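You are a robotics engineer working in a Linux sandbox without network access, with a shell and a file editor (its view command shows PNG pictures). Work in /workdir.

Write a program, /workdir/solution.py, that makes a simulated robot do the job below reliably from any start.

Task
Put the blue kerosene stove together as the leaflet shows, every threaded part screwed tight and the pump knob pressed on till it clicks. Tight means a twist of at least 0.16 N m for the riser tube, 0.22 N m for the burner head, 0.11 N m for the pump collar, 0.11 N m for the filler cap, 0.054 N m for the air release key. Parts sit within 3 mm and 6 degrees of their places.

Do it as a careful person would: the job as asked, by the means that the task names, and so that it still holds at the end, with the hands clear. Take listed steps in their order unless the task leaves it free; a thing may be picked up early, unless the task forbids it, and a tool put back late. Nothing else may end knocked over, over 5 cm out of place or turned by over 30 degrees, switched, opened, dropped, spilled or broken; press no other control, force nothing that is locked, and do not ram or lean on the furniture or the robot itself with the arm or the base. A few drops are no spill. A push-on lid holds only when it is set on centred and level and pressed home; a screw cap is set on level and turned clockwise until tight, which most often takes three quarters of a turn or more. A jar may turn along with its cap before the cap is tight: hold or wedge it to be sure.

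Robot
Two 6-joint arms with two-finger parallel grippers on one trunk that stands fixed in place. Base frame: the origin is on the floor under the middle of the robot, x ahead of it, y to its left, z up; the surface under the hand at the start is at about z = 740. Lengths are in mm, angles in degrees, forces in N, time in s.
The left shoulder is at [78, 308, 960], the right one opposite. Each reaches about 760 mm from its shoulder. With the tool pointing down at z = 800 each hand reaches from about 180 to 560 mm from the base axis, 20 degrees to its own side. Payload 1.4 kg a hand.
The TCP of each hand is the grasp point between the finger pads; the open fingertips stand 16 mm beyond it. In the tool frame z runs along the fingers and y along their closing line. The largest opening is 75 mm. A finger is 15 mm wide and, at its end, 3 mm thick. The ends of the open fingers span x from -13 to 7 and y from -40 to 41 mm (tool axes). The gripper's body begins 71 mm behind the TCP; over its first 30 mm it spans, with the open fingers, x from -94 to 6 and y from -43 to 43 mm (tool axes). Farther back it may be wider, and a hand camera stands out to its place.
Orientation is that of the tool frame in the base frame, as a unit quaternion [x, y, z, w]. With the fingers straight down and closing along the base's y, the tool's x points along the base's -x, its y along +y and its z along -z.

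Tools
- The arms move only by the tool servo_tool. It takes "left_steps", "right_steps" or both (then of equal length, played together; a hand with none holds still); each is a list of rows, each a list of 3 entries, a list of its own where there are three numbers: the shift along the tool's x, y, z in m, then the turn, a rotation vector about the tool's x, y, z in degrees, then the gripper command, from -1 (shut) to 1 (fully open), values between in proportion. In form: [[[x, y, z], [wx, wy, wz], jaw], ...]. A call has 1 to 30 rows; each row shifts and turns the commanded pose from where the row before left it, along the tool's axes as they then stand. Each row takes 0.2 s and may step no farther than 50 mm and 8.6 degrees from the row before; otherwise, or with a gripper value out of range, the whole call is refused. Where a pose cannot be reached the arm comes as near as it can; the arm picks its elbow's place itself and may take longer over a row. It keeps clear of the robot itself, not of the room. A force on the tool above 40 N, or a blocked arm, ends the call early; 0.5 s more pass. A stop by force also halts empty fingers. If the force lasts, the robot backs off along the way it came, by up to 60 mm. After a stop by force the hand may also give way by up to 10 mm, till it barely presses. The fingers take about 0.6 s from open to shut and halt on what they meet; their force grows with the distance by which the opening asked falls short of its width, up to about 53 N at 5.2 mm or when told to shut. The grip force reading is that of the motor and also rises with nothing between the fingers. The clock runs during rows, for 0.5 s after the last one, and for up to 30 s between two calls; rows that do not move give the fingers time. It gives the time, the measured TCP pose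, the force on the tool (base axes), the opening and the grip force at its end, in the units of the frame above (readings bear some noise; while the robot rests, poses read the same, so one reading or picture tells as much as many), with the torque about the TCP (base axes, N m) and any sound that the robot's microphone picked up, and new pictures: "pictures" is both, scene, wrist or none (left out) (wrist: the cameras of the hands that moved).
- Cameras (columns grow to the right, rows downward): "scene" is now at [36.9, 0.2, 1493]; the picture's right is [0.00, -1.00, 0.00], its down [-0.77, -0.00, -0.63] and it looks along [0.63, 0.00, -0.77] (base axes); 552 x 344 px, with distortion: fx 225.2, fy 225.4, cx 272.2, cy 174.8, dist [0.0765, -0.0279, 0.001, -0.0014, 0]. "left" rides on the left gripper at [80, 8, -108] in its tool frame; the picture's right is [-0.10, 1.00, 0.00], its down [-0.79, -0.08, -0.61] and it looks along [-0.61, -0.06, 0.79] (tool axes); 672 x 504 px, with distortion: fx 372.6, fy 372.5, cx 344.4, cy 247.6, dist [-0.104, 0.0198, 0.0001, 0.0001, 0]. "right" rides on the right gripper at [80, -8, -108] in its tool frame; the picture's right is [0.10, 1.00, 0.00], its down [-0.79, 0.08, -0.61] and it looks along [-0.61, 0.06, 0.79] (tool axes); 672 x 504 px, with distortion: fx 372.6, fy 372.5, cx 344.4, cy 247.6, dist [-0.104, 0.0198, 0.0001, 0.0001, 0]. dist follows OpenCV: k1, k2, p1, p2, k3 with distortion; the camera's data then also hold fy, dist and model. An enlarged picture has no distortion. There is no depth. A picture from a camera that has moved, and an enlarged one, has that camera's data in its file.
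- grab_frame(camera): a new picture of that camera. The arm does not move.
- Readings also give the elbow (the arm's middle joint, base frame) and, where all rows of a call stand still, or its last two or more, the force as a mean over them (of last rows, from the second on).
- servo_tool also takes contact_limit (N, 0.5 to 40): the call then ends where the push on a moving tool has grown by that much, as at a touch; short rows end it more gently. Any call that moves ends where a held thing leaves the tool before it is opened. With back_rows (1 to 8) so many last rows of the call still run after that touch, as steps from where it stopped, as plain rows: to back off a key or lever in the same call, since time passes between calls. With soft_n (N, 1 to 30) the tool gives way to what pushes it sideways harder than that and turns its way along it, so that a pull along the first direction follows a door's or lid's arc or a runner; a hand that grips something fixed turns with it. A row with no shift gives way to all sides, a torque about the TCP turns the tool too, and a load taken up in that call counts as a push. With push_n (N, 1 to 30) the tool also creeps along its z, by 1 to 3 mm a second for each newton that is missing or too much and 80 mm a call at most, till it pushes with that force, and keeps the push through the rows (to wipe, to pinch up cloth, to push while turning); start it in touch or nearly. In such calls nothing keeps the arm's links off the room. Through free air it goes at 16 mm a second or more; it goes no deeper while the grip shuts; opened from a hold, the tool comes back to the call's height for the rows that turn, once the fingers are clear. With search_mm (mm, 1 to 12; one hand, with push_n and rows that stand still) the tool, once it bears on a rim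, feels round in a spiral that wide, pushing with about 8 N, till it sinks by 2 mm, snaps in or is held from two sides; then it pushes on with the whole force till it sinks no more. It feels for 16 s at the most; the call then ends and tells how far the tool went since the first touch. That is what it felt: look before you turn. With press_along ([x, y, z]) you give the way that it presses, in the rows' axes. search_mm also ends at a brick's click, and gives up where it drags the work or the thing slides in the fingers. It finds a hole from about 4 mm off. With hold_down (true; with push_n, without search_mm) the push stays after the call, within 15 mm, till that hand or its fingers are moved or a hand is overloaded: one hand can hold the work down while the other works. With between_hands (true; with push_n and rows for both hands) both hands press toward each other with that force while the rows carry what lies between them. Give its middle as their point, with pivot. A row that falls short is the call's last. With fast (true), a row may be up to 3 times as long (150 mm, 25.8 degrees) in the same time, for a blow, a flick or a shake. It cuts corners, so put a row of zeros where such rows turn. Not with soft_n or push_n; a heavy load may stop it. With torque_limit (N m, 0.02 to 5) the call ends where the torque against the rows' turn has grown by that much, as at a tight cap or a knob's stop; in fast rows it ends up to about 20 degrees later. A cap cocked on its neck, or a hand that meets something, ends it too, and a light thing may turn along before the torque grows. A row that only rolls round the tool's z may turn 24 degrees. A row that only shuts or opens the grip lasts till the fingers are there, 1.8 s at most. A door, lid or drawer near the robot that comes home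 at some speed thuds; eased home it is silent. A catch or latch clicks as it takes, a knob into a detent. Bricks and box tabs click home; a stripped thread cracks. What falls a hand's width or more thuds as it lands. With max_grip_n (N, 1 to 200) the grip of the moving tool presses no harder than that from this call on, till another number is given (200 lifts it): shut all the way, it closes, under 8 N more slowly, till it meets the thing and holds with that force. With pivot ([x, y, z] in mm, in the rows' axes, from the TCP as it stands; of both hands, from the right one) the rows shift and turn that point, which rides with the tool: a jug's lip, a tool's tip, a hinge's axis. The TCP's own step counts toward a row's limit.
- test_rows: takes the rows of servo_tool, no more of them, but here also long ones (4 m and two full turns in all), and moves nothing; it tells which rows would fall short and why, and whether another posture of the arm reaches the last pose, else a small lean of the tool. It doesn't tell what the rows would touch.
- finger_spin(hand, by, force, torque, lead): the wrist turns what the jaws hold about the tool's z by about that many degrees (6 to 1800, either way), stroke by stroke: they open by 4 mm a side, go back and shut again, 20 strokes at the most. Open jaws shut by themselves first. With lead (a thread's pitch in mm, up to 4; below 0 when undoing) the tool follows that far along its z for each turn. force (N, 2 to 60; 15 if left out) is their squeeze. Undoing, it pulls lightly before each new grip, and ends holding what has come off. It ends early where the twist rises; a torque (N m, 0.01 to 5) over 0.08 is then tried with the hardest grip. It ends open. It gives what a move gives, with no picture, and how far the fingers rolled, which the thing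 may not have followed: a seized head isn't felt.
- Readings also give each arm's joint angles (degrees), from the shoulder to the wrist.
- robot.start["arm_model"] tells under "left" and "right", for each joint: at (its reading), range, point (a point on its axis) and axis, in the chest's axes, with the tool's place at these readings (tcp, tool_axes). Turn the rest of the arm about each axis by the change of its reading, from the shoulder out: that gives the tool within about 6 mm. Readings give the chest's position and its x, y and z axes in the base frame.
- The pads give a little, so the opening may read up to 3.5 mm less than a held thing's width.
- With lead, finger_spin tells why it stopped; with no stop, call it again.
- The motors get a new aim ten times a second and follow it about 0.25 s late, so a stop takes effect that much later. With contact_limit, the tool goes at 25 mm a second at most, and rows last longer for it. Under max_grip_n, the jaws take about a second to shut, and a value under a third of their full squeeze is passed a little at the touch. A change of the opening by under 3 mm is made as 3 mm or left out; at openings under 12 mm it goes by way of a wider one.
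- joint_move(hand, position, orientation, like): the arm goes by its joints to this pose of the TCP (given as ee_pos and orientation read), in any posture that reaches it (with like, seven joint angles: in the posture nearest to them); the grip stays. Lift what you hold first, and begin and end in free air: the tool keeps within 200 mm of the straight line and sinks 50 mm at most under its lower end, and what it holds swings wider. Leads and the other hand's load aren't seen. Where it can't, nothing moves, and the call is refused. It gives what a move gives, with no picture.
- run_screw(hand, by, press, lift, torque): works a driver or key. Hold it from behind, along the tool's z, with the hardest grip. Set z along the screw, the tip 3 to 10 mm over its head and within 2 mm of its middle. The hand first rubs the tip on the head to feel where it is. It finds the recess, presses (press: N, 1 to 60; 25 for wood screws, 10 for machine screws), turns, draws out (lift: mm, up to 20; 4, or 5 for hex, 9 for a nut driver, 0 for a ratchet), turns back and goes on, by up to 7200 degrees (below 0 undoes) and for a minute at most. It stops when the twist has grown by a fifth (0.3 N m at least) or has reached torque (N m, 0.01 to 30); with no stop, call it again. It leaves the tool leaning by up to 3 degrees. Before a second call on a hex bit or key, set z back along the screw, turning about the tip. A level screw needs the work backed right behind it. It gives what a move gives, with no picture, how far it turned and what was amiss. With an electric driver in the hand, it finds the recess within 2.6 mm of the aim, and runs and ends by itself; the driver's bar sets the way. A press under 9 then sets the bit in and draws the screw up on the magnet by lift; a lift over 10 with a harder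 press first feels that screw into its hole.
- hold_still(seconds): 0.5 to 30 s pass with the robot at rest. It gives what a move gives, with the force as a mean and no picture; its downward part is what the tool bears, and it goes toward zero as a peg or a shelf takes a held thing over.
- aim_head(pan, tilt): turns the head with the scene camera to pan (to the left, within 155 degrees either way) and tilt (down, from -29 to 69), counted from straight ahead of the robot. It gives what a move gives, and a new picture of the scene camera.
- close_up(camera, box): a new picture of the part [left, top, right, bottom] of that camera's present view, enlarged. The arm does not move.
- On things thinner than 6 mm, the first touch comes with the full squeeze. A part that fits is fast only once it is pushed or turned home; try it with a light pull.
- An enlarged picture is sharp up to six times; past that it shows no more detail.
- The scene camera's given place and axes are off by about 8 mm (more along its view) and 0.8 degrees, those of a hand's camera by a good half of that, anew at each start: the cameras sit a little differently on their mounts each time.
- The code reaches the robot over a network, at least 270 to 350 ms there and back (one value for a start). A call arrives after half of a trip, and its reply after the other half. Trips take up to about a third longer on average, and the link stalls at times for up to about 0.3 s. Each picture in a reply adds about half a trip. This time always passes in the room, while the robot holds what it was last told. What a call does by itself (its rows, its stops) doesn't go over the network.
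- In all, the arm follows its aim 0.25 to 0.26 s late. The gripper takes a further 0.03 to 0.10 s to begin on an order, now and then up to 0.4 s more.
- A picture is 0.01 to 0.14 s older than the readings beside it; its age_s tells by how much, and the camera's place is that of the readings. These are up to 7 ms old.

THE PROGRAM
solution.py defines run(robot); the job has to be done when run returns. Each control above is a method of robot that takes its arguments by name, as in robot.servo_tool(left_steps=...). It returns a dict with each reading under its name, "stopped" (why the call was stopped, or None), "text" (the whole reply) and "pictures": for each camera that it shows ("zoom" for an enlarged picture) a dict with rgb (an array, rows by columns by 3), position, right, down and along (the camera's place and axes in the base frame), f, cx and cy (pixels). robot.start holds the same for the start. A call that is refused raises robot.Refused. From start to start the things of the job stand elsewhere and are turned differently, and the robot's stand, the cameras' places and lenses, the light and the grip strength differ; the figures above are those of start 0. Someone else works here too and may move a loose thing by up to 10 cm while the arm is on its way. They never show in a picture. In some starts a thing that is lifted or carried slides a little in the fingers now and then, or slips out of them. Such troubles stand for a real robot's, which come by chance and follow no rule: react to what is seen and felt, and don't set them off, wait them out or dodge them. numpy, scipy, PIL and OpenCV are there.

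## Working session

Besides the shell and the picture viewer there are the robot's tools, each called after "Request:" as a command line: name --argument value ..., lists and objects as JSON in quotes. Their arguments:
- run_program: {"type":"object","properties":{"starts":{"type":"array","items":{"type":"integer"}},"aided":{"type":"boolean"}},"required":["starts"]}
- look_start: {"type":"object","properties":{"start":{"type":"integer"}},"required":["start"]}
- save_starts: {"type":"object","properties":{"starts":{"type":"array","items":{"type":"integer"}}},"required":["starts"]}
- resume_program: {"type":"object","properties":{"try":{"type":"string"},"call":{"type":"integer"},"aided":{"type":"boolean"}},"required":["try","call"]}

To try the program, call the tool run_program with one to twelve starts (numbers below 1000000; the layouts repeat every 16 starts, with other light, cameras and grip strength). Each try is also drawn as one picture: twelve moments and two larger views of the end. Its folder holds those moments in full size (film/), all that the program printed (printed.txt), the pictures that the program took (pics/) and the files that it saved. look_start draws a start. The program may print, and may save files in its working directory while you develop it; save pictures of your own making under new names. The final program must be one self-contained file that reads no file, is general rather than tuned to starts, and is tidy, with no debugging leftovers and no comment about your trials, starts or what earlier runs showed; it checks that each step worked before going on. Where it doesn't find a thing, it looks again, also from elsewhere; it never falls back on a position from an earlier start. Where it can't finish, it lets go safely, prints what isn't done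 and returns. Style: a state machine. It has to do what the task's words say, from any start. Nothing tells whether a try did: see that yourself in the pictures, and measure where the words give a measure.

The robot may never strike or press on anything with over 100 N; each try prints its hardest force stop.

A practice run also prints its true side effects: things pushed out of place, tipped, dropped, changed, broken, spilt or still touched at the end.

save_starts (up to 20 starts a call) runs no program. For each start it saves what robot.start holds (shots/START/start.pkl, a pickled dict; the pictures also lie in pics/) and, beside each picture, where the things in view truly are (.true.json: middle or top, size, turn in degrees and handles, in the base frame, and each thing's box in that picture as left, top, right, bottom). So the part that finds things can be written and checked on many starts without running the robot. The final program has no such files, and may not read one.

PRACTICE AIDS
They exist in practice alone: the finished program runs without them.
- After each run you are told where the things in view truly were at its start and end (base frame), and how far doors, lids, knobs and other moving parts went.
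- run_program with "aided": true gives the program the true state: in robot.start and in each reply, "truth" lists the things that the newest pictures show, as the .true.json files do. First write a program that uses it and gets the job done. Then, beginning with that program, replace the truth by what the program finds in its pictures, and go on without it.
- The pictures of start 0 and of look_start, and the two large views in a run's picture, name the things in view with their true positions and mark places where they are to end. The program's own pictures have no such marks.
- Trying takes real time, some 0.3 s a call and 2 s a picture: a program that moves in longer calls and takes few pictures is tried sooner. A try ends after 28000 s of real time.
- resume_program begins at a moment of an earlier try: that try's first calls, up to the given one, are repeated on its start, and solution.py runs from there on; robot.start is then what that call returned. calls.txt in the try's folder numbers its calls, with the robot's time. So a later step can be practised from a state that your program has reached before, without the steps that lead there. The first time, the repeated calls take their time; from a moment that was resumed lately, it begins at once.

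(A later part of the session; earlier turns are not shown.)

```bash
cd /workdir; cat src/e_arm.py src/h_hand.py
```

```text
from d_chain import *

SIDES = {'left': 1, 'right': -1}
STIFFNESS = vec(80, 80, 80, 10, 10, 10) * 1000 * math.pi / 180
USUAL_FRICTION = vec(0.4, 1.5, 1.3, 1.1, 1.05, 0.8)
TRAILING = vec(0, 0, 0, 0.4, 0.4, 0.4)
SHOULDER_ONLY, WRIST_ONLY = vec(0, 1, 0, 0, 0, 0), vec(0, 0, 0, 1, 1, 0)


def read_pose(reply, side):
    return pose(reply[side + '_ee_pos'], Rotation.from_quat(reply[side + '_orientation']).as_matrix())


class Drive:
    """Moves the joints of one arm along given paths, leading each joint by the friction that it has shown."""

    def __init__(self, robot, side):
        self.robot, self.side, self.sign = robot, side, SIDES[side]
        model = robot.start['arm_model'][side]
        self.base = vec(*model['point'][0][:2], model['point'][1][2]) + robot.start['chest position']
        self.joints, self.sounds = None, ''
        self.play = np.zeros(6)
        self.read(robot.start)
        self.halt()
        self.sag, self.friction = vec(0, 0, -0.5, 0.3, 0, 0), USUAL_FRICTION.copy()
        self.jaw, self.adrift = 75.0, False

    def read(self, reply):
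        self.reply = reply
        self.sounds += reply.get('heard') or ''
        angles = np.array(reply[self.side + '_joint angles'])[[0, 1, 3, 4, 5, 6]] - vec(0, 0, 0, 0, 90, 0)
        angles *= vec(-self.sign, 1, 1, 1, self.sign, -self.sign)
        tool = tool_at(self.base, angles)
        shifts, axes = joint_twists(self.base, angles, tool[:3, 3])
        slopes = np.vstack([np.radians(shifts.T) * 0.5, axes.T * 0.8, np.eye(6)])
        gap = twist_between(tool, read_pose(reply, self.side)) * vec(0.5, 0.5, 0.5, 0.8, 0.8, 0.8)
        joints = angles + np.linalg.lstsq(slopes, np.r_[gap, np.zeros(6)], rcond=None)[0]
        if self.joints is not None:
            self.play = np.clip(self.play + (joints - self.joints) / 0.15, -1, 1)
        self.joints = joints
        self.width = reply[self.side + '_grip_width']

    def load_for(self, joints, force, point=0 * UP):
        """By how much the motors must lead for a point of the tool to give this force (N)."""
        return joint_twists(self.base, joints, apply(tool_at(self.base, joints), point))[0] @ force / STIFFNESS

    def force_for(self, shift):
        """The force that would move the free tool by shift."""
        shifts, _ = joint_twists(self.base, self.joints, tool_at(self.base, self.joints)[:3, 3])
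        return np.linalg.solve(np.radians(shifts.T / STIFFNESS) @ shifts, shift)

    def orders(self, path, start=None):
        """Motor orders that take the joints along path; each joint is led by its friction, the way it has to go."""
        at = before = self.joints if start is None else start
        orders = []
        for index, joints in enumerate(path):
            moving = abs(joints - at) > 0.04
            self.way = np.where(moving, np.sign(joints - at), self.way)
            pace = (joints - before) * TRAILING * (index < len(path) - 1)
            orders.append(joints + self.sag + self.way * self.friction + pace)
            at, before = np.where(moving, joints, at), joints
        return orders

    def rows(self, orders, jaw=None, counts=None, fast=False):
        rows = []
        self.jaw = self.jaw if jaw is None else jaw
        orders = np.clip(orders, LOWEST - 3.5, HIGHEST + 3.5)
        for order, count in zip(orders, self.row_counts(orders, fast) if counts is None else counts):
            for part in np.linspace(self.order, order, count + 1)[1:]:
                aim = tool_at(self.base, part)
                step = twist_between(np.eye(4), inverse(self.aim) @ aim)
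                rows.append([(step[:3] / 1000).tolist(), step[3:].tolist(), float(np.clip(self.jaw / 37.5 - 1, -1, 1))])
                self.aim = aim
            self.order = order
        return rows

    def row_counts(self, orders, fast=False):
        aims = [self.aim] + [tool_at(self.base, order) for order in orders]
        steps = [twist_between(*pair) / (3 if fast else 1) for pair in zip(aims, aims[1:])]
        return [int(max(norm(step[:3]) / 45, norm(step[3:]) / 8)) + 1 for step in steps]

    def send(self, rows, **options):
        return play_rows({self: rows}, **options)

    def jump(self, joints):
        """Go to joints by the robot's own planning, which also sets the commanded pose anew."""
        tool = tool_at(self.base, joints)
        self.read(self.robot.joint_move(hand=self.side, position=tool[:3, 3].tolist(),
                                        orientation=Rotation.from_matrix(tool[:3, :3]).as_quat().tolist(),
                                        like=list(self.reply[self.side + '_joint angles'])))
        self.order, self.aim, self.way, self.adrift = joints, tool, np.zeros(6), False

    def anchor(self):
        """Get the commanded pose in hand again, after the robot has changed it by itself."""
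        try:
            self.jump(np.clip(self.joints + self.sag, LOWEST - 3.5, HIGHEST + 3.5))
        except self.robot.Refused as refusal:
            DEV.say('anchor refused', str(refusal)[:150])  # dev
            self.adrift = True

    def halt(self):
        self.order, self.aim, self.way = self.joints, tool_at(self.base, self.joints), np.zeros(6)

    def follow(self, path, jaw=None, fast=False):
        """Go along a path through free air, and learn from where the joints come to rest."""
        start = self.joints
        before = ([start] + path)[-2]
        easing = [0.25 * before + 0.75 * path[-1]] if abs(path[-1] - before).max() > 1.5 else []
        orders = self.orders(path[:-1] + easing + path[-1:])
        if self.send(self.rows(orders + orders[-1:] * (3 if fast else 1), jaw, fast=fast), fast=fast):
            miss = np.clip(path[-1] - self.joints, -1.5, 1.5) * (abs(self.joints - start) > 0.5)
            self.sag += 0.4 * miss
            self.friction = np.clip(self.friction + 0.3 * miss * self.way, 0.4 * USUAL_FRICTION, 1.6 * USUAL_FRICTION)

    def press(self, path, force):
        """Go along a path on which the tool may meet something, and end pressing down with force."""
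        orders = self.orders(path + path[-1:])
        shares = ramp(np.arange(len(orders)), len(orders) - 3, len(orders) - 1)
        load = self.load_for(path[-1], -force * UP)
        self.send(self.rows([order + share * load for order, share in zip(orders, shares)]))

    def bear(self, path, force, point):
        """Go along a path while a point of the tool bears on something with force."""
        orders = [order + self.load_for(joints, force, point) for order, joints in zip(self.orders(path), path)]
        self.send(self.rows(orders))

    def point_wrist(self, joints):
        """Move the shoulder, then bring the wrist up to its angles from below; the other joints rest."""
        rest = self.joints + self.sag
        move = (joints - self.joints) * SHOULDER_ONLY
        ahead, lead = (joints - self.joints) * WRIST_ONLY, self.friction * WRIST_ONLY
        lifted = rest + move + np.sign(move) * self.friction
        back = np.minimum(ahead, 0) - 0.5 * WRIST_ONLY - lead
        orders = [lifted + self.way * lead] * bool(move.any())
        orders += [lifted + wrist for wrist in (back, back, ahead + lead - 0.3 * WRIST_ONLY, ahead + lead, ahead + lead)]
        self.send(self.rows(orders + [rest + move + ahead + 0.4 * lead]))
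        self.sag += 0.8 * np.clip(joints - self.joints, -0.6, 0.6) * WRIST_ONLY
        self.way = 0.4 * WRIST_ONLY

    def land(self, joints, force, point):
        """Lower the shoulder alone to its angle, and on till a point of the tool bears on something with force."""
        start = self.order + (self.joints + self.sag + 0.8 * self.friction - self.order) * SHOULDER_ONLY
        end = self.order + (joints + self.sag + self.friction - self.order) * SHOULDER_ONLY
        load = self.load_for(joints, -force * UP, point)
        self.send(self.rows([start, (start + end) / 2, end, end + 0.4 * load]))
        self.way[1] = 1
        for _ in range(4):
            before = self.joints[1]
            self.send(self.rows([self.order + 0.6 * load * SHOULDER_ONLY] * 2))
            DEV.say('  land', (self.joints[1] - before) / (0.6 * load[1]), (self.joints - joints)[1])  # dev
            if self.joints[1] - before < 0.25 * load[1] and self.joints[1] > joints[1] - 0.35:
                break

    def urge(self, rest, forces, point):
        """From the motor orders rest, push a point of the tool sideways with each of the forces in turn."""
        loads = [self.load_for(self.joints, force, point) for force in forces]
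        self.send(self.rows([rest + load + np.tanh(load / 0.3) * self.friction * WRIST_ONLY for load in loads]))

    def creep(self, joints):
        """Make up for the little by which the joints have missed."""
        miss, lead = joints - self.joints, self.order - self.joints - self.sag
        onward = np.sign(miss) * lead > 0.6 * self.friction
        order = np.where(onward, self.order + miss, joints + self.sag + 0.9 * np.sign(miss) * self.friction)
        order = np.where(abs(miss) > 0.1, order, self.order)
        self.way = np.where(abs(miss) > 0.1, np.sign(miss), self.way)
        self.send(self.rows([order, order]))


def play_rows(rows_of, **options):
    """Play the rows of one arm or of both together; False if a stop has ended them."""
    robot, count = next(iter(rows_of)).robot, max(len(rows) for rows in rows_of.values())
    for first in range(0, count, 30):
        reply = robot.servo_tool(**{arm.side + '_steps': rows[first:first + 30] for arm, rows in rows_of.items()},
                                 **options)
        cut_short = reply['stopped'] or next((key for key in reply if 'out of reach' in key), None)
        for arm in rows_of:
            arm.read(reply)
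            if cut_short:
                arm.halt()
            if cut_short or arm.adrift and first + 30 >= count:
                arm.anchor()
        if cut_short:
            return False
    return True
from g_bench import *


# ---------------------------------------------------------------------------
# An arm with its gripper and camera
# ---------------------------------------------------------------------------

ARM_ERRORS = {'offsets': ([0] * 6, [1, 1, 1, 2.5, 2.5, 2.5]),
              'backlash': ([0.19, 0.02, 0.02, 0.1, 0.15, 0.08], [0.05] * 6),
              'droop': ([0] * 6, [0.01, 0.5, 0.5, 0.5, 0.5, 0.5]),
              'tool': ([0] * 6, [4, 4, 4, 1.5, 1.5, 1.5]),
              'base': ([0] * 6, [4, 4, 3, 0.4, 0.4, 0.7])}
CLEAR_SIGHT = unit(vec(-0.3, -0.02, 1))
OPEN = 75.0
PINCH = vec(-1, 0, 8)
WRIST_MOTORS, MOTOR_RADIUS = np.array([(0, 0, 0), (0, 0, -WRIST), (58, 0, -WRIST)]), 30.0
SLIDES = [vec(x, 0, z) for x, z in ((0, 0), (2, -8), (0, -4), (2, 6), (6, 0), (-6, 0))]


class Hand(Drive):
    """Poses here are where the tool truly is, as far as the belief tells."""

    def __init__(self, robot, side, bench):
        self.bench, self.belief = bench, bench.belief
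        super().__init__(robot, side)
        self.unknowns = self.belief.add(*(np.ravel(column) for column in zip(*ARM_ERRORS.values())))
        self.lens = View(robot.start['pictures'][side])
        self.mount = inverse(read_pose(robot.start, side)) @ self.lens.told
        self.fingers, self.reserve = np.eye(4), 0.0
        self.parking = joints_for(self.base, pose((250, self.sign * 470, 985), tool_axes(self.sign * 40, 10)))

    @property
    def held(self):
        return next(iter(self.bench.load_of(self)), None)

    def send(self, rows, **options):
        width, going = self.width, super().send(rows, **options)
        if self.held and self.width < width - 3:
            raise Trouble(f'the {self.held.kind.name} has slipped in the fingers')
        return going

    def model(self, joints, play):
        """The pose of the camera's bracket at this posture, as a function of the unknowns."""
        middle = apply(tool_at(self.base, joints), vec(-44, 0, -100))
        levers = joint_twists(self.base, joints, middle)[0][:, 2] / 300

        def bracket(values):
            offsets, backlash, droop, slant, footing = values[self.unknowns].reshape(5, 6)
            frame = tool_at(self.base, joints + offsets - backlash * play + droop * levers)
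            return nudged(frame @ nudged(np.eye(4), slant), footing, self.base)
        return bracket

    def tool_for(self, joints, play=0):
        return self.model(joints, play)(self.belief.values) @ self.fingers

    @property
    def frame(self):
        return self.tool_for(self.joints, self.play)

    def joints_for(self, tool, play=0):
        """The joint readings at which the tool truly has this pose, or comes nearest to it."""
        joints = joints_for(self.base, tool, stretch=True)
        for _ in range(3):
            wanted = tool_at(self.base, joints) @ inverse(self.tool_for(joints, play)) @ tool
            joints = joints_for(self.base, wanted, stretch=True)
        return joints

    def reaches(self, tool, slack=0.0):
        return (joint_slack(joints_for(self.base, tool, stretch=True)) > -12
                and joint_slack(self.joints_for(tool)) > slack + self.reserve)

    def outline(self, width, kind=None, grip=None):
        """Points (x, y, z, radius) of the gripper and of what it holds, in the tool's frame."""
        points = hull_points(round(width))
        points = np.c_[points, np.zeros(len(points))]
        if kind:
            load = np.vstack([kind.posts, np.c_[kind.corners, np.full(len(kind.corners), 0.01)]])
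            points = np.vstack([points, np.c_[apply(grip, load[:, :3]), load[:, 3]]])
        return points

    def gap(self, tool, outline, posts):
        """The least distance to the posts and the table; fingertips and held parts may come down to the table."""
        points = np.c_[apply(tool, outline[:, :3]), outline[:, 3]]
        allowance = np.where((outline[:, 2] > -20) | (outline[:, 3] > 0), 15, 0)
        motors = apply(link_frames(self.base, joints_for(self.base, tool, stretch=True))[3], WRIST_MOTORS)
        wrist = np.c_[motors - MOTOR_RADIUS * UP, np.full(len(motors), MOTOR_RADIUS)]
        return min(gap_between(np.vstack([points, wrist]), posts), (points[:, 2] + allowance).min() - TABLE)

    def line(self, goal, step=20.0, turning=6.0, start=None):
        start = self.frame if start is None else start
        twist = twist_between(start, goal)
        count = int(max(norm(twist[:3]) / step, norm(twist[3:]) / turning)) + 1
        return [self.joints_for(nudged(start, twist * part)) for part in np.arange(1, count + 1) / count]

    def raised(self, joints, height):
        """Joints with the tool lifted to height, tipped outward as far as the reach makes that necessary."""
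        tool = tool_at(self.base, joints)
        tool[2, 3] = max(height, tool[2, 3])
        for tip in range(0, 50, 4):
            lifted = joints_for(self.base, nudged(tool, np.r_[0, 0, 0, tip * toward(joints[0] - 90)]))
            if joint_slack(lifted) > -1:
                return lifted
        return joints - vec(0, 12, 0, 0, 0, 0)

    def route(self, start, end, width):
        """A path of joints that keeps clear of the things on the table."""
        held = self.held
        outline = self.outline(self.width, held.kind, held.local) if held else self.outline(width)
        posts = self.bench.posts([held])
        ends = [self.tool_for(joints) for joints in (start, end)]
        gaps = [self.gap(tool, outline, posts) for tool in ends]
        best, widest = None, -1e9
        for lift in (None, 0, 30, 60, 100, 150, 210):
            stops = [start, end]
            if lift is not None:
                height = max(tool[2, 3] for tool in ends) + lift
                stops[1:1] = [self.raised(joints, height) for joints in stops]
            path = [joints for pair in zip(stops, stops[1:]) for joints in self.between(*pair)]
            least = 1e9
            for joints in path:
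                tool = self.tool_for(joints)
                wanted = min([28] + [gap + 0.25 * norm(tool[:3, 3] - near[:3, 3]) for gap, near in zip(gaps, ends)])
                least = min(least, self.gap(tool, outline, posts) - wanted + 1)
            if least > widest:
                best, widest = path, least
            if least >= 0:
                break
        DEV.say('tight route', round(widest)) if widest < 0 else None  # dev
        return best

    def between(self, start, end):
        """Joints on the way from start to end, a row apart."""
        tools = [tool_at(self.base, joints) for joints in np.linspace(start, end, 5)]
        steps = [twist_between(*pair) for pair in zip(tools, tools[1:])]
        count = 4 * max(max(norm(step[:3]) / 48, norm(step[3:]) / 13) for step in steps)
        return list(np.linspace(start, end, int(count + 0.97) + 1)[1:])

    def travel(self, goal, jaw=None):
        """Go to a pose, or to joints, through free air."""
        end = self.joints_for(goal) if goal.ndim == 2 else goal
        path = self.route(self.joints, end, max(self.jaw, jaw or 0))
        self.follow(path + [end], jaw, fast=True)

    def go(self, goal, jaw=None, step=20.0):
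        self.follow(self.line(goal, step), jaw)

    def park(self):
        if abs(self.joints - self.parking).max() > 8:
            self.travel(self.parking)

    def exact_joints(self, goal):
        """Joints for a pose near by, allowing for the play that the move there takes up."""
        change = self.joints_for(goal, self.play) - self.joints
        return self.joints_for(goal, np.clip(self.play + change / 0.15, -1, 1))

    def fine_joints(self, point, target):
        """Joints that bring a point of the tool to target by the shoulder and the wrist alone."""
        used = SHOULDER_ONLY + WRIST_ONLY > 0
        joints, play = self.joints.copy(), np.where(used, 1.0, self.play)
        for _ in range(3):
            shifts = joint_twists(self.base, joints, apply(tool_at(self.base, joints), point))[0]
            joints[used] += np.degrees(np.linalg.solve(shifts[used].T, target - apply(self.tool_for(joints, play), point)))
        return joints

    def miss(self, goal, point):
        """How far a point that rides with the tool is from where the goal would have it."""
        return apply(goal, point) - apply(self.frame, point)

    def place_at(self, goal, point, tolerance, step=8.0):
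        """Go straight to a pose near by, and correct till a point of the tool is within tolerance sideways."""
        self.follow(self.line(goal, step)[:-1] + [self.exact_joints(goal)])
        misses = [self.miss(goal, point)]  # dev
        for _ in range(4):
            miss = self.miss(goal, point)
            if norm(miss * (1, 1, 0.5)) < tolerance or norm(self.reply[self.side + '_wrist_force']) > 20:
                break
            self.creep(self.exact_joints(goal))
            misses.append(self.miss(goal, point))  # dev
        DEV.say('place_at', misses)  # dev

    def shut(self, **options):
        self.send(self.rows([self.order] * 2, 0), **options)

    def let_go(self, jaw):
        """Open, with the motors' push taken off first."""
        self.send(self.rows([self.joints + self.sag]) + self.rows([self.order] * 2, min(jaw, OPEN)))

    def seeing(self, point, distance, pitch, roll, lean=0.0):
        """A tool pose from which point shows clear of the fingers."""
        axes = tool_axes(heading(point - self.base), pitch) @ turn([lean, 0, 0]) @ turn([0, 0, roll])
        return pose(point - axes @ (self.mount[:3, 3] + distance * CLEAR_SIGHT), axes)

    def visit(self, point, distance, roll=0.0, lean=0.0, pitch=0):
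        """Go where the camera shows point, as upright as the reach allows; False if there is no such place."""
        outline, posts = self.outline(OPEN), self.bench.posts()
        for pitch in range(pitch, 56, 5):
            tool = self.seeing(point, distance, pitch, roll, lean)
            if self.reaches(tool, 2) and self.gap(tool, outline, posts) > 35:
                self.travel(tool, OPEN)
                return True
        return False

    def look(self, at=None, magnify=1.0):
        bracket = self.model(self.joints, self.play)
        self.lens.frame = bracket(self.belief.values) @ self.mount
        if at is None:
            view = View(self.robot.grab_frame(camera=self.side)['pictures'][self.side])
        else:
            view = zoomed(self.robot, self.side, self.lens, at, magnify)
        view.place, view.unknowns = lambda values: bracket(values) @ self.mount, self.unknowns
        view.frame, view.tool = self.lens.frame, self.frame
        view.gripper = [(gripper_shapes(self.width), view.tool)]
        DEV.view(view, self.bench, self)  # dev
        return view

    def find_fingers(self, view):
        """Measure where the fingers stand before the camera."""
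        others = [(gripper_shapes(self.width)[4:], view.tool)] + self.bench.bodies()
        fit = fit_body([view], finger_shapes(self.width), view.tool, [5, 5, 5, 0.01, 0.01, 0.01], 12, TABLE, others)
        DEV.say(self.side, 'fingers', (inverse(view.tool) @ fit.frame)[:3, 3], round(fit.support, 2))  # dev
        if fit.support > 0.6:
            self.fingers = self.fingers @ inverse(view.tool) @ fit.frame
            view.gripper = [(gripper_shapes(self.width), fit.frame)]
        return fit.support > 0.6

    def inspect(self, views, expected):
        """Measure how the held part lies in the fingers; it may have slid, and a large one may have tipped."""
        part, view = self.held, views[0]
        axes = block_diag(view.tool[:3, :3], view.tool[:3, :3])
        others = view.gripper + self.bench.bodies([part])
        starts = [(slide, (2, 0.7, 2, 0.6, 0.8, 1.5), 6) for slide in SLIDES]
        if part.kind.reach > 45:
            starts.insert(1, (SLIDES[0], (5, 1, 5, 1, 7, 2), 14))
        fits = []
        for slide, spread, reach in starts:
            fits.append(fit_body(views, part.kind.shapes, view.tool @ shifted(expected, slide),
                                 axes @ np.diag(np.square(spread)) @ axes.T, reach, TABLE, others, apply(view.tool, PINCH)))
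            DEV.say('in hand', twist_between(expected, inverse(view.tool) @ fits[-1].frame), fits[-1].support, fits[-1].clarity, fits[-1].count)  # dev
            if fits[-1].support > 0.9:
                break
        best = max(fits, key=lambda fit: fit.clarity + 0.03 * (fit is fits[0])
                   - 0.004 * norm(twist_between(view.tool @ expected, fit.frame)))
        if best.support > 0.45:
            part.local = inverse(view.tool) @ best.frame
        return best.support > 0.45

    def locate_tank(self, views):
        """The tank's pose as these views show it, which near by is truer than the belief's."""
        fit = self.bench.sight_tank(views)
        if not fit:
            raise Trouble('the tank is not in sight')
        return self.frame @ inverse(views[0].tool) @ fit.frame
```

```bash
cd /workdir; cat src/i_plans.py src/j_skills.py
```

```text
from h_hand import *


# ---------------------------------------------------------------------------
# Choosing grasps, free spots and the tank's way
# ---------------------------------------------------------------------------

PITCHES = (0, 10, 20, 28, 35, 42, 47, 51)
TURNING_PITCHES = range(-36, 49, 12)
HOVER, EASY_REACH, FAR_REACH = 18.0, 455.0, 560.0
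NO_POSTS = np.zeros((0, 4))


class Grasp:
    """A way to hold a thing: local is the tool's pose in the thing's frame, grip the upright part's in the tool's."""

    def __init__(self, hand, thing, hold, width, pitch, room=26):
        self.hand, self.thing, self.width, self.pitch = hand, thing, width, pitch
        self.local, self.rest = hold @ pose(rotation=tool_axes(0, pitch)) @ pose(-PINCH), thing.kind.rest
        self.grip = inverse(self.local) @ self.rest
        self.carrier, self.origin = thing.carrier, thing.local
        self.jaw = min(width + room, OPEN)
        self.back = 38.0 if thing.kind is LEG else max(50.0, thing.kind.height - hold[2, 3] + 32)

    @property
    def tool(self):
        return self.thing.frame @ self.local

    def before(self, distance):
        return self.tool @ pose(-distance * UP)

    @property
    def lifted(self):
        return shifted(self.tool, (37 if self.carrier.kind is RACK else 42) * UP) if self.carrier else self.before(self.back)


def grasps(hand, thing, pitches=PITCHES, without=None):
    """The ways in which the hand can take the thing from where it rests, the most natural first."""
    posts, found = hand.bench.posts([thing, without]), []
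    posts = posts[posts[:, 2] > thing.place[2] + 0.5]
    for (hold, width), pitch in product(thing.kind.holds, pitches):
        for room in (26, 12):
            grasp = Grasp(hand, thing, hold, width, pitch, room)
            stops = (grasp.tool, grasp.before(grasp.back / 2), grasp.before(grasp.back), grasp.lifted)
            if not all(hand.reaches(tool, 1) for tool in stops):
                break
            gap = min(hand.gap(tool, hand.outline(grasp.jaw), posts) for tool in stops)
            if gap > 3:
                roll = hand.joints_for(grasp.tool)[5]
                found.append((abs(pitch) + 0.15 * abs(roll) + 3 * (max(14 - gap, 0) + 26 - room), grasp))
                break
    return [grasp for _, grasp in sorted(found, key=lambda pair: pair[0])]


def nearest_first(hands, point):
    return sorted(hands, key=lambda hand: norm(point - hand.base))


class Seat:
    """A part's place in the tank's frame.

    The part meets its mate entry above there and is free of everything at clear; from drop it falls home by itself.
    It goes in best when tipped by tip and set down short by run_up. A peg goes into its mate, others go over theirs.
    A threaded part takes about turns degrees, with a squeeze at which the fingers slip once it is tight.
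    """

    def __init__(self, kind, local, entry, tip, run_up, peg=False, turns=0, squeeze=0.0, clear=0.0, drop=4.5):
        self.kind, self.local, self.entry, self.tip, self.run_up, self.peg = kind, local, entry, tip, run_up, peg
        self.turns, self.squeeze, self.threaded = turns, squeeze, turns > 0
        self.clear, self.drop = max(clear, entry), drop
        self.yaws = (0,) if kind is LEG else range(0, 360, 90 if kind is RING else 15)
        self.pitches = (0,) if self.threaded else PITCHES if kind in (LEG, RING, PLUNGER) else PITCHES[:2]


def placings(hand, frame, yaws, grip, width, heights, without):
    """Poses of a held part at frame, turned by one of yaws, that the hand can bring it to from heights above."""
    posts, outline, found = hand.bench.posts(without), hand.outline(width + 10), []
    for yaw in yaws:
        goal = frame @ flat_pose((0, 0, 0), yaw)
        tools = [shifted(goal, height * UP) @ inverse(grip) for height in heights]
        if all(hand.reaches(tool, 1) for tool in tools):
            gap = hand.gap(tools[0], outline, posts)
            if gap > -1:
                found.append((goal, hand.joints_for(tools[0])[5], gap))
    return found


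def stroke_range(options):
    """Of the placings of a threaded part, the longest run of neighbouring rolls."""
    runs = []
    for option in sorted((option for option in options if option[2] > 4), key=lambda option: option[1]):
        if not runs or option[1] - runs[-1][-1][1] > 24:
            runs.append([])
        runs[-1].append(option)
    return max(runs, key=len, default=[])


def seatings(hand, part, seat, grip, width):
    """Poses in which the hand can bring a part to its seat, the best first."""
    frame = hand.bench.tank.frame @ seat.local
    options = placings(hand, frame, seat.yaws, grip, width, (0 if seat.threaded else 4, seat.entry - 3), [part])
    across = np.cross(UP, toward(heading(hand.base - frame[:3, 3])))

    def hovers(goal):
        tools = [nudged(goal, np.r_[0, 0, seat.clear + HOVER, tip * across]) @ inverse(grip) for tip in (0, seat.tip)]
        return any(hand.reaches(tool, 1) for tool in tools)
    if seat.threaded:
        run = [goal for goal, _, _ in stroke_range(options)]
        return run if len(run) > max(part.kind.period, 75) / 15 and hovers(run[len(run) // 2]) else []
    options.sort(key=lambda option: 0.1 * abs(option[1]) - min(option[2], 12))
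    return [goal for goal, _, gap in options if hovers(goal) and (gap > 5 or seat.kind is not LEG)]


def is_firm(grasp):
    """The key can be carried by the ends of its wing, but not turned so."""
    return grasp.thing.kind is not KEY or grasp.width < 10


def is_handy(hand, part, without=None):
    """Whether the part stands upright where the hand can take it firmly from straight above."""
    return not part.kind.angle and any(map(is_firm, grasps(hand, part, (0,), without)))


def grasp_for_seat(hands, part, seat):
    """A grasp in which a hand can take an upright part straight to its seat, or None."""
    for hand in nearest_first(hands, part.place) if part.kind is seat.kind else ():
        useless = set()
        for grasp in filter(is_firm, grasps(hand, part, seat.pitches)):
            sort = (grasp.pitch, round(yaw_of(grasp.local)) if part.kind is LEG else 0)
            if sort not in useless and seatings(hand, part, seat, grasp.grip, grasp.width):
                return grasp
            useless.add(sort)


def free_spots(taker, part, keep_off=NO_POSTS, reach=EASY_REACH):
    """Places on the table where the taker could pick the part up, the best first."""
    posts, found = np.vstack([taker.bench.posts([part]), keep_off]), []
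    size = part.kind.reach if part.kind.angle else part.kind.radius
    for x, y in product(range(245, 600, 15), range(-555, 600, 15)):
        spot = vec(x, y, TABLE)
        distance = norm((spot - taker.base)[:2])
        if 250 < distance < reach and x - size > 225:
            gap = gap_between(np.r_[spot, size][None], posts)
            if gap > 30:
                found.append((0.1 * norm(spot - part.place) - min(gap, 75) + 0.5 * max(distance - EASY_REACH, 0), spot))
    return [spot for _, spot in sorted(found, key=lambda pair: pair[0])]


def landings(grasp, spot, attitude):
    """The poses in which the part can be set down at a spot, in this attitude but at any yaw; the best first.

    A part that lies is best laid across the arm's way, where the hand can lean toward either of its ends.
    """
    hand, outward = grasp.hand, unit((spot - grasp.hand.base) * (1, 1, 0))
    options = placings(hand, pose(spot), range(0, 360, 20), grasp.grip @ inverse(attitude), grasp.width + 10, (0, 40),
                       [grasp.thing])
    axis = attitude[:3, 2] / max(norm(attitude[:2, 2]), 0.25)
    options.sort(key=lambda option: abs(option[1]) + 300 * (outward @ option[0][:3, :3] @ axis) ** 2)
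    return [goal @ attitude for goal, _, gap in options if gap > 6]


def turnings(hand, part, without=None):
    """The grasps of a toppled part, each with an attitude from which it falls into a more upright way of resting."""
    kind, options = part.kind, []
    halfway = [way.angle for way in kind.upright.ways if 0 < way.angle < kind.angle]
    steady = 17 if halfway and kind.angle > 120 else max(17, kind.angle - 73)
    for grasp in grasps(hand, part, TURNING_PITCHES, without) if kind.angle and kind.upright not in LONG_KINDS else ():
        for pitch in range(-48, 61, 6):
            attitude = kind.upright.grounded(tool_axes(0, pitch) @ grasp.grip[:3, :3])
            tool = shifted(attitude, TABLE * UP) @ inverse(grasp.grip)
            lean = lean_of(attitude)
            costs = [lean] * (lean < steady) + [angle + abs(lean - angle) for angle in halfway if abs(lean - angle) < 10]
            if costs and hand.gap(tool, hand.outline(OPEN), NO_POSTS) > 7:
                options.append((min(costs) + 0.1 * (abs(grasp.pitch) + abs(pitch)), grasp, attitude))
    return options


def turning_plan(hands, part, keep_off):
    """A grasp and a pose on the table that bring a toppled part nearer to standing upright, or None."""
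    options = sorted((option for hand in hands for option in turnings(hand, part)), key=lambda option: option[0])
    spots = {hand: free_spots(hand, part, keep_off)[:40:5] for hand in hands if options}
    for _, grasp, attitude in options[:12]:
        for spot in spots[grasp.hand]:
            for goal in landings(grasp, spot, attitude)[:1]:
                return grasp, goal


def relays(hands, part, spots):
    """Grasps, each with a pose on the table, that bring the part as it rests to one of the spots."""
    for hand, pitch in product(nearest_first(hands, part.place), PITCHES):
        within = [spot for spot in spots if 240 + 3 * pitch < norm((spot - hand.base)[:2]) < 465 + 4.2 * pitch]
        for spot, grasp in product(within[:24:3], grasps(hand, part, (pitch,))[:2] if within else ()):
            for goal in landings(grasp, spot, grasp.rest)[:2 if part.kind.angle else 1]:
                yield grasp, goal


def relay_plan(hands, part, taker, keep_off):
    """A relay after which the taker can pick the part up from above or turn it over; failing that, a step on the way."""
    tried = []
    for grasp, goal in islice(relays(hands, part, free_spots(taker, part, keep_off)), 16 if part.kind.angle else None):
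        landed = Thing(part.kind, goal @ inverse(part.kind.rest))
        if turnings(taker, landed, part) if part.kind.angle else is_handy(taker, landed, part):
            return grasp, goal
        tried.append((grasp, goal))
    if tried and part.kind.angle:
        return tried[0]
    for grasp, goal in relays(hands, part, [] if grasps(taker, part) else free_spots(taker, part, keep_off, FAR_REACH)):
        if grasps(taker, Thing(part.kind, goal @ inverse(part.kind.rest)), without=part):
            return grasp, goal


def swing(grasp, pitch):
    """The grips that a long part, taken where it lay, goes through as the hand swings round it to this pitch."""
    angle = pitch - heading(-grasp.grip[[2, 0], 2])
    turned = nudged(grasp.grip, vec(0, 0, 0, 0, angle, 0), PINCH)
    slide = PINCH - apply(turned, grasp.thing.kind.upright.holds[-1][0][:3, 3])
    return [nudged(grasp.grip, part * np.r_[slide, 0, angle, 0], PINCH) for part in np.linspace(0, 1, int(abs(angle) / 5) + 2)]


def raising_plan(hands, part, seat):
    """For a long part that lies: a grasp, a pose to stand it in, and the swing to a grip fit for its seat; or None."""
    for hand in nearest_first(hands, part.place) if part.kind.angle and seat.kind in LONG_KINDS else ():
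        spots = free_spots(hand, Thing(seat.kind, part.frame))[:120:6]
        by_head = [grasp for grasp in grasps(hand, part, TURNING_PITCHES) if apply(inverse(grasp.grip), PINCH)[2] > 80]
        for grasp, pitch in product(by_head, PITCHES):
            grips = swing(grasp, pitch)
            for spot in spots if seatings(hand, part, seat, grips[-1], grasp.width) else ():
                for goal in landings(grasp, spot, np.eye(4)):
                    if all(hand.reaches(goal @ inverse(grip), 2) for grip in grips):
                        return grasp, goal, grips


def rake_plan(hand, part):
    """Tool poses for a stroke of the shut fingers that draws a far part nearer, from behind it or on its top; or None."""
    outward, depth = unit((part.place - hand.base) * (1, 1, 0)), min(10, part.kind.height - 4)
    posts, outline = hand.bench.posts([part]), hand.outline(0)
    for beyond, pitch, roll in product(np.arange(part.kind.radius + 12, -5, -2), (40, 50, 56, 62, 66, 69), (0, 90, -90)):
        tip = part.place + beyond * outward + (part.kind.height - depth) * UP
        hook = pose(tip, tool_axes(heading(outward), pitch, roll)) @ pose(-15.5 * UP)
        stroke = [shifted(hook, -back * outward + height * UP) for back, height in ((0, depth + 20), (0, 0), (45, 0), (90, 0))]
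        if all(hand.reaches(tool) and hand.gap(tool, outline, posts) > -4 for tool in stroke):
            return stroke


WORK_PLACES = [(322, 40, -90), (324, 28, -90), (324, 50, -90), (326, 38, -98), (332, 16, -96), (347, 18, -80)]
BASE_POSTS = TANK.posts[:4]


def drawback(place, hand, seat):
    """What speaks against a work place: that the hand could not bring a leg to this seat there, or only just."""
    bench, tank, cost = hand.bench, hand.bench.tank, 8 * WORK_PLACES.index(place)
    bench.tank = Thing(TANK, standing(place))
    for hand.reserve, penalty in ((4, 100), (0, 200)):
        cost += penalty * (not any(grasp_for_seat([hand], part, seat) for part in bench.load_of(bench.rack)))
    bench.tank = tank
    return cost


class Haul:
    """A way for the tank to a work place, bowed to the side by bow."""

    def __init__(self, start, place, bow):
        self.start, self.place, self.bow = start @ pose(TANK.middle), place, bow
        self.twist = twist_between(self.start, standing(place) @ pose(TANK.middle))
        self.length = norm(self.twist[:3]) + abs(bow) + 2 * abs(self.twist[5])
        self.frames = [self.at(part) for part in np.linspace(0, 1, 9)]
        self.swept = np.vstack([np.c_[apply(frame, BASE_POSTS[:, :3]), BASE_POSTS[:, 3]] for frame in self.frames])
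        self.grips, self.righting = {}, {}

    def at(self, part):
        aside = vec(0, self.bow * math.sin(math.pi * part), 0)
        return shifted(nudged(self.start, self.twist * part), aside) @ pose(-TANK.middle)

    def gap_to(self, thing):
        return gap_between(np.c_[self.swept[:, :2], np.full(len(self.swept), TABLE), self.swept[:, 3]], thing.posts)

    def choose_grip(self, hand, holds, pitches, posts, righting):
        """The most upright grip that the hand can keep all the way; righting, it ends upright."""
        outline = hand.outline(45)
        for pitch in pitches:
            for hold in holds:
                local = hold @ pose(rotation=tool_axes(0, pitch)) @ pose(-PINCH)
                self.grips[hand], self.righting[hand] = local, pitch * righting
                tools = [self.tool(hand, local, part) for part in np.linspace(0, 1, 9)]
                tools.append(tools[0] @ pose(-45 * UP))
                if all(hand.reaches(tool, 2) and hand.gap(tool, outline, posts) > 16 for tool in tools):
                    return True
        return False

    def tool(self, hand, grip, part):
        return self.at(part) @ grip @ nudged(np.eye(4), vec(0, 0, 0, 0, part * self.righting[hand], 0), PINCH)


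def haul_plan(bench, left, right, drawbacks):
    """The way to a work place that disturbs the least, with the loose parts that stand in it, or None."""
    posts = np.vstack([TRUNK] + [thing.posts for thing in (bench.rack, *bench.load_of(bench.rack))])
    options = []
    for place, cost in drawbacks.items():
        for bow in (0, 18, 36, -18, -36, -70, -105):
            haul = Haul(bench.tank.frame, place, bow)
            room = haul.gap_to(bench.rack)
            in_way = [part for part in bench.loose if haul.gap_to(part) < 20]
            if room > 12:
                options.append((cost + 30 * len(in_way) + 0.1 * abs(bow) + 3 * max(32 - room, 0), haul, in_way))
    natural = heading(apply(bench.tank.frame, BARREL) - right.base) - yaw_of(bench.tank.frame)
    barrel = [flat_pose(BARREL - 7 * UP, natural + yaw) for yaw in (0, -15, 15)]
    socket = [SOCKETS[1] @ flat_pose(-12 * UP, 270)]
    for _, haul, in_way in sorted(options, key=lambda option: option[0]):
        if (haul.choose_grip(left, socket, (0, 15, 25, 35, 45, 55), posts, True)
                and haul.choose_grip(right, barrel, (35, 45, 55), posts, False)):
            return haul, in_way
from i_plans import *


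# ---------------------------------------------------------------------------
# Taking, putting down and hauling
# ---------------------------------------------------------------------------

def sight_rack(bench, view):
    return bench.sight(bench.rack, [view], 6) or bench.find_rack([view]) and bench.sight(bench.rack, [view])


def sight_before_grasp(grasp):
    """Go before the part and look at it; False if it is so unlike what was thought that the grasp must be chosen anew."""
    hand, part, planned = grasp.hand, grasp.thing, grasp.tool
    bench, kind = hand.bench, part.kind
    hand.travel(grasp.before(grasp.back), grasp.jaw)
    view = hand.look()
    if part.carrier is bench.rack:
        found = sight_rack(bench, view)
    else:
        bench.tell_apart(view, part)
        found = part in bench.refresh(view, part)
        if found and part.kind.period and part.kind.upright in (RING, KEY, PLUNGER):
            align(view, part, view.gripper + bench.bodies([part]))
        found = found and bench.sight(part, [view])
    if not found:
        if part.carrier is None:
            part.lose()
        raise Trouble(f'the {part.kind.name} is not where it was')
    change = twist_between(planned, grasp.tool)
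    DEV.say('before', hand.side, part.kind.name, grasp.pitch, hand.joints[5], change)  # dev
    return part.kind is kind and norm(change[:3]) < 20 and norm(change[3:]) < 15 and hand.reaches(grasp.tool)


def has_hold(hand, width):
    return max(width - 4.5, 2) < hand.width < width + 2.5


def check_hold(hand, width):
    if not has_hold(hand, width):
        raise Trouble(f'the fingers stand at {hand.width} mm instead of {width}')


def take(grasp, error=np.eye(4), lift=True):
    """Close in on a part and grip it; error carries the grasp from where it is believed to where it is tried."""
    hand, part, goal = grasp.hand, grasp.thing, error @ grasp.tool
    rise = grasp.lifted[:3, 3] - grasp.tool[:3, 3]
    hand.follow(hand.line(goal @ pose((14 - grasp.back) * UP), 8))
    sunk = TABLE - apply(goal, hand.outline(grasp.jaw)[:, :3])[:, 2].min()
    hand.place_at(shifted(goal, (sunk + 4.5) * (sunk > -2) * UP), PINCH, 2.0, 10)
    if sunk > -2:
        hand.press(hand.line(shifted(goal, max(sunk - 0.5, 0) * UP), 2.5), 0)
    hand.shut()
    DEV.say('shut', hand.width, hand.miss(goal, PINCH), DEV.truth(part.kind.name, apply(inverse(hand.bench.tank.frame), part.place)[:2]))  # dev
    if not has_hold(hand, grasp.width):
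        part.doubt()
        raise Trouble(f'the fingers have missed the {part.kind.name}')
    slip = twist_between(pose(PINCH), inverse(hand.frame) @ goal @ pose(PINCH)) * vec(1, 0, 1, 0, 1, 0)
    part.kind, part.local, part.carrier, part.fallen = part.kind.upright, nudged(grasp.grip, slip, PINCH), hand, False
    if lift:
        hand.go(shifted(hand.frame, rise), step=12)
        check_hold(hand, grasp.width)
        DEV.hook('taken', grasp)  # dev


def withdraw(hand, distance=50.0):
    """Back away from what stands between the open fingers."""
    ways = (shifted(hand.frame, distance * UP), hand.frame @ pose(-distance * UP))
    hand.go(next((tool for tool in ways if hand.reaches(tool)), ways[-1]), step=14)


def lower_onto(hand, frame):
    """Bring the held part to this pose on the table, and press it down lightly."""
    above, near, below = (shifted(frame, height * UP) @ inverse(hand.held.local) for height in (35, 8, -2))
    hand.travel(above)
    hand.press(hand.line(near, 12) + hand.line(below, 4, start=near), 1.0)


def put_down(grasp, frame):
    hand, part = grasp.hand, grasp.thing
    lower_onto(hand, frame)
    part.lay(part.frame)
    hand.let_go(grasp.width + 20)
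    withdraw(hand, grasp.back - 5)
    DEV.say('put', part.kind.name, round(lean_of(frame)), part.place, DEV.truth(part.kind.name, apply(inverse(hand.bench.tank.frame), part.place)[:2]))  # dev


def set_aside(grasp):
    """Put a held part down wherever there is room; it is to be looked at again."""
    for spot in free_spots(grasp.hand, grasp.thing)[:60:3]:
        for goal in landings(grasp, spot, grasp.rest)[:1]:
            put_down(grasp, goal)
            grasp.thing.fallen = True
            return
    raise Trouble(f'there is no room for the {grasp.thing.kind.name}')


def stand_up(grasp, frame, grips):
    """Stand a long part on the table, and swing the hand up over it while the fingers hold it only loosely."""
    hand, part = grasp.hand, grasp.thing
    lower_onto(hand, frame)
    hand.shut(max_grip_n=4)
    hand.bear([hand.joints_for(frame @ inverse(grip)) for grip in grips], -1.5 * UP, PINCH)
    hand.shut(max_grip_n=200)
    check_hold(hand, grasp.width)
    part.local = shifted(grips[-1], (inverse(hand.frame) @ frame - grips[-1])[2, 3] * UP)
    grasp.grip, grasp.rest = part.local, np.eye(4)
    DEV.say('stood', twist_between(grips[-1], inverse(hand.frame) @ frame), DEV.truth(part.kind.name, apply(inverse(hand.bench.tank.frame), part.place)[:2]))  # dev
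    hand.go(shifted(hand.frame, 25 * UP), step=12)


def rake(hand, stroke):
    hand.travel(stroke[0], 0)
    hand.go(stroke[1], step=6)
    hand.follow(hand.line(stroke[-1], 6, start=stroke[1]))
    hand.go(shifted(hand.frame, 40 * UP), 30)


def play_together(orders_of, jaw=None):
    counts = np.max([hand.row_counts(orders) for hand, orders in orders_of.items()], 0)
    return play_rows({hand: hand.rows(orders, jaw, counts) for hand, orders in orders_of.items()})


def grip_tank(bench, haul):
    list(haul.grips)[1].park()
    for hand, local in haul.grips.items():
        hand.travel(bench.tank.frame @ local @ pose(-45 * UP), 45)
        tank = hand.locate_tank([hand.look()])
        if norm(bench.tank.place - haul.at(0)[:3, 3]) > 15:
            raise Trouble('the tank is not where it was')
        hand.place_at(tank @ local, PINCH, 2.5, 12)
    play_together({hand: [hand.order] * 2 for hand in haul.grips}, 0)
    DEV.say('tank grips', [hand.width for hand in haul.grips])  # dev
    for hand, width in zip(haul.grips, (16.7, 22)):
        check_hold(hand, width)


def drag_tank(bench, haul):
    """Slide the tank along its way with both hands, each pulling as hard as it must to keep up.

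    The right hand, high up on the drum, lifts as it pulls, so that the tank does not tip.
    """
    grips = {hand: inverse(haul.at(0)) @ hand.frame for hand in haul.grips}
    forces = {hand: vec(0, 0, 1 if hand.sign > 0 else 5) for hand in grips}

    def tool(hand, part):
        return shifted(haul.tool(hand, grips[hand], part), 2 * UP)
    done = 0.0
    for step in range(24):
        misses = {hand: hand.miss(tool(hand, done), PINCH) for hand in grips}
        worst = max(norm(miss) for miss in misses.values())
        if min(hand.width for hand in grips) < 8 or done == 1 and (worst < 8 or step > 16):
            break
        ahead = min(1, done + np.clip(60 - 2 * worst, 0, min(48, 12 + 12 * step)) / haul.length)
        orders = {}
        for hand, force in forces.items():
            force += 0.7 * hand.force_for(misses[hand])
            force[:2] *= min(1, (8 if hand.sign > 0 else 12) / (norm(force[:2]) + 1e-9))
            force[2] = np.clip(force[2], -2 if hand.sign > 0 else 0.8 * norm(force[:2]), 14)
            path = [hand.joints_for(tool(hand, part)) for part in np.linspace(done, ahead, 5)[1:]]
            orders[hand] = [joints + hand.sag + hand.load_for(joints, force) for joints in path]
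        going = play_together(orders)
        DEV.say('drag', float(ahead), list(forces.values()), list(misses.values()), DEV.truth('tank'))  # dev
        if not going:
            break
        done = ahead
    play_together({hand: np.linspace(hand.order, hand.joints_for(shifted(hand.frame, -2 * UP)) + hand.sag, 5)[1:]
                   for hand in grips})
    held = [hand.frame @ inverse(haul.tool(hand, grip, done)) @ haul.at(done) for hand, grip in grips.items() if hand.width > 8]
    bench.tank.loosen(10, 4, held[0] if held else None)


def release_tank(left, right):
    play_together({hand: [hand.joints + hand.sag] * 3 for hand in (left, right)}, 50)
    withdraw(left, 60)
    left.park()
    withdraw(right, 60)
```

```bash
cd /workdir; cat ins.sh; cat tl.py | head -40; python3 tl.py '024_start502' | head -50; python3 tl.py '024_start497' | head -70
```

```text
#!/bin/bash
# ins.sh start t0 t1 [regex]
awk -v a=$2 -v b=$3 '{t=$1+0; if(t>=a&&t<=b) print}' /workdir/runs/${RUN:-022}_start$1/dev.txt | grep "${4:-landed\|shove\|lower\|stirred\|measured\|SETBACK\|in hand\|shut\|REPLY\|tip \|SITS}" | sed 's/ c[0-9]* / /; s/  */ /g; s/\.0 / /g; s/ \.00/ 0/g; s/-\.00/0/g' | cut -c1-${W:-130}
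import sys,glob,re
for d in sorted(glob.glob('/workdir/runs/'+sys.argv[1])):
    out=[]; tries=0; lastp=None
    for l in open(d+'/dev.txt'):
        m=re.match(r'(\d+)s c(\d+) p(\d+) (.*)',l)
        if not m: out.append('!'+l.strip()[:60]); continue
        t,s=m[1],m[4]
        if s.startswith('====='):
            n=s[6:].split()[0 if s[6:].split()[0] in('riser','inner','outer','filler') else -1]
            if n!=lastp: out.append(f'\n  {t} {n}' if 0 else f'| {t} {n}')
            lastp=n if n!='leg' else None
        elif s.startswith('try'): out.append('t')
        elif s.startswith('SETBACK'): 
            x='['+re.sub(r"SETBACK Trouble\('|'\)|the |fingers ",'',s)[:34]+']'
            out.append(f'{t}{x}' if not(out and out[-1].endswith(x)) else '"'+x[:0]); 
        elif s.startswith('put'): out.append('put:'+s.split()[1][:5]+s.split()[2][:3])
        elif s.startswith('tank ['): out.append(f'{t}tank'+re.search(r'\[.*?\]',s)[0].replace(' 740.0',''))
        elif s.startswith(('SKIP','CUT')): out.append(s[:12])
        elif "'heard'" in s: out.append('<'+re.search(r"'heard': '([^']*)",s)[1][:14]+'>')
        elif 'stopped in row' in s: out.append('STOP')
    print(d[-3:],' '.join(out).replace('t t','tt').replace('t t','tt'),t,'\n')
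502 put:primicup put:pumpcol put:risertub put:innerbur 227tank[320.3 34.5] put:outerbur put:fillecap <thud, thud, th> put:pumpkno | 319 riser t | 442 126MB t | 490 114MB t | 625 inner t | 678 outer t | 729 114MB ttt 893[leg does not slide down] ttttttt 1092[leg does not go in] ttttttt 1295[leg does not go in] ttttttt 1495[leg does not go in] ttttttt 1695[leg does not go in] ttttttt 1902[leg does not go in] ttttttt 2099[leg does not go in] ttttttt 2305[leg does not go in] ttttttt 2511[leg does not go in] put:leg0 SKIP leg | 2528 filler t CUT 2605 

497 put:primicup put:risertub put:innerbur 227tank[320.6 28.5] put:outerbur put:fillecap | 294 riser t | 419 127MB t | 475 125MB t | 606 inner t | 662 outer ttttttt 885[outer burner cap does not go in] ttttttt 979[outer burner cap does not go in] put:outerbur t | 1041 124MB 1059[seat of leg is out of reach] put:leg0 | 1074 116MB 1091[seat of leg is out of reach] put:leg0 1124[seat of leg is out of reach] put:leg0 1138[leg is out of reach] " 1152[leg is out of reach] " 1157[leg is out of reach] " SKIP leg | 1165 filler t | 1273 124MB ttttt <snap> 1672 
```

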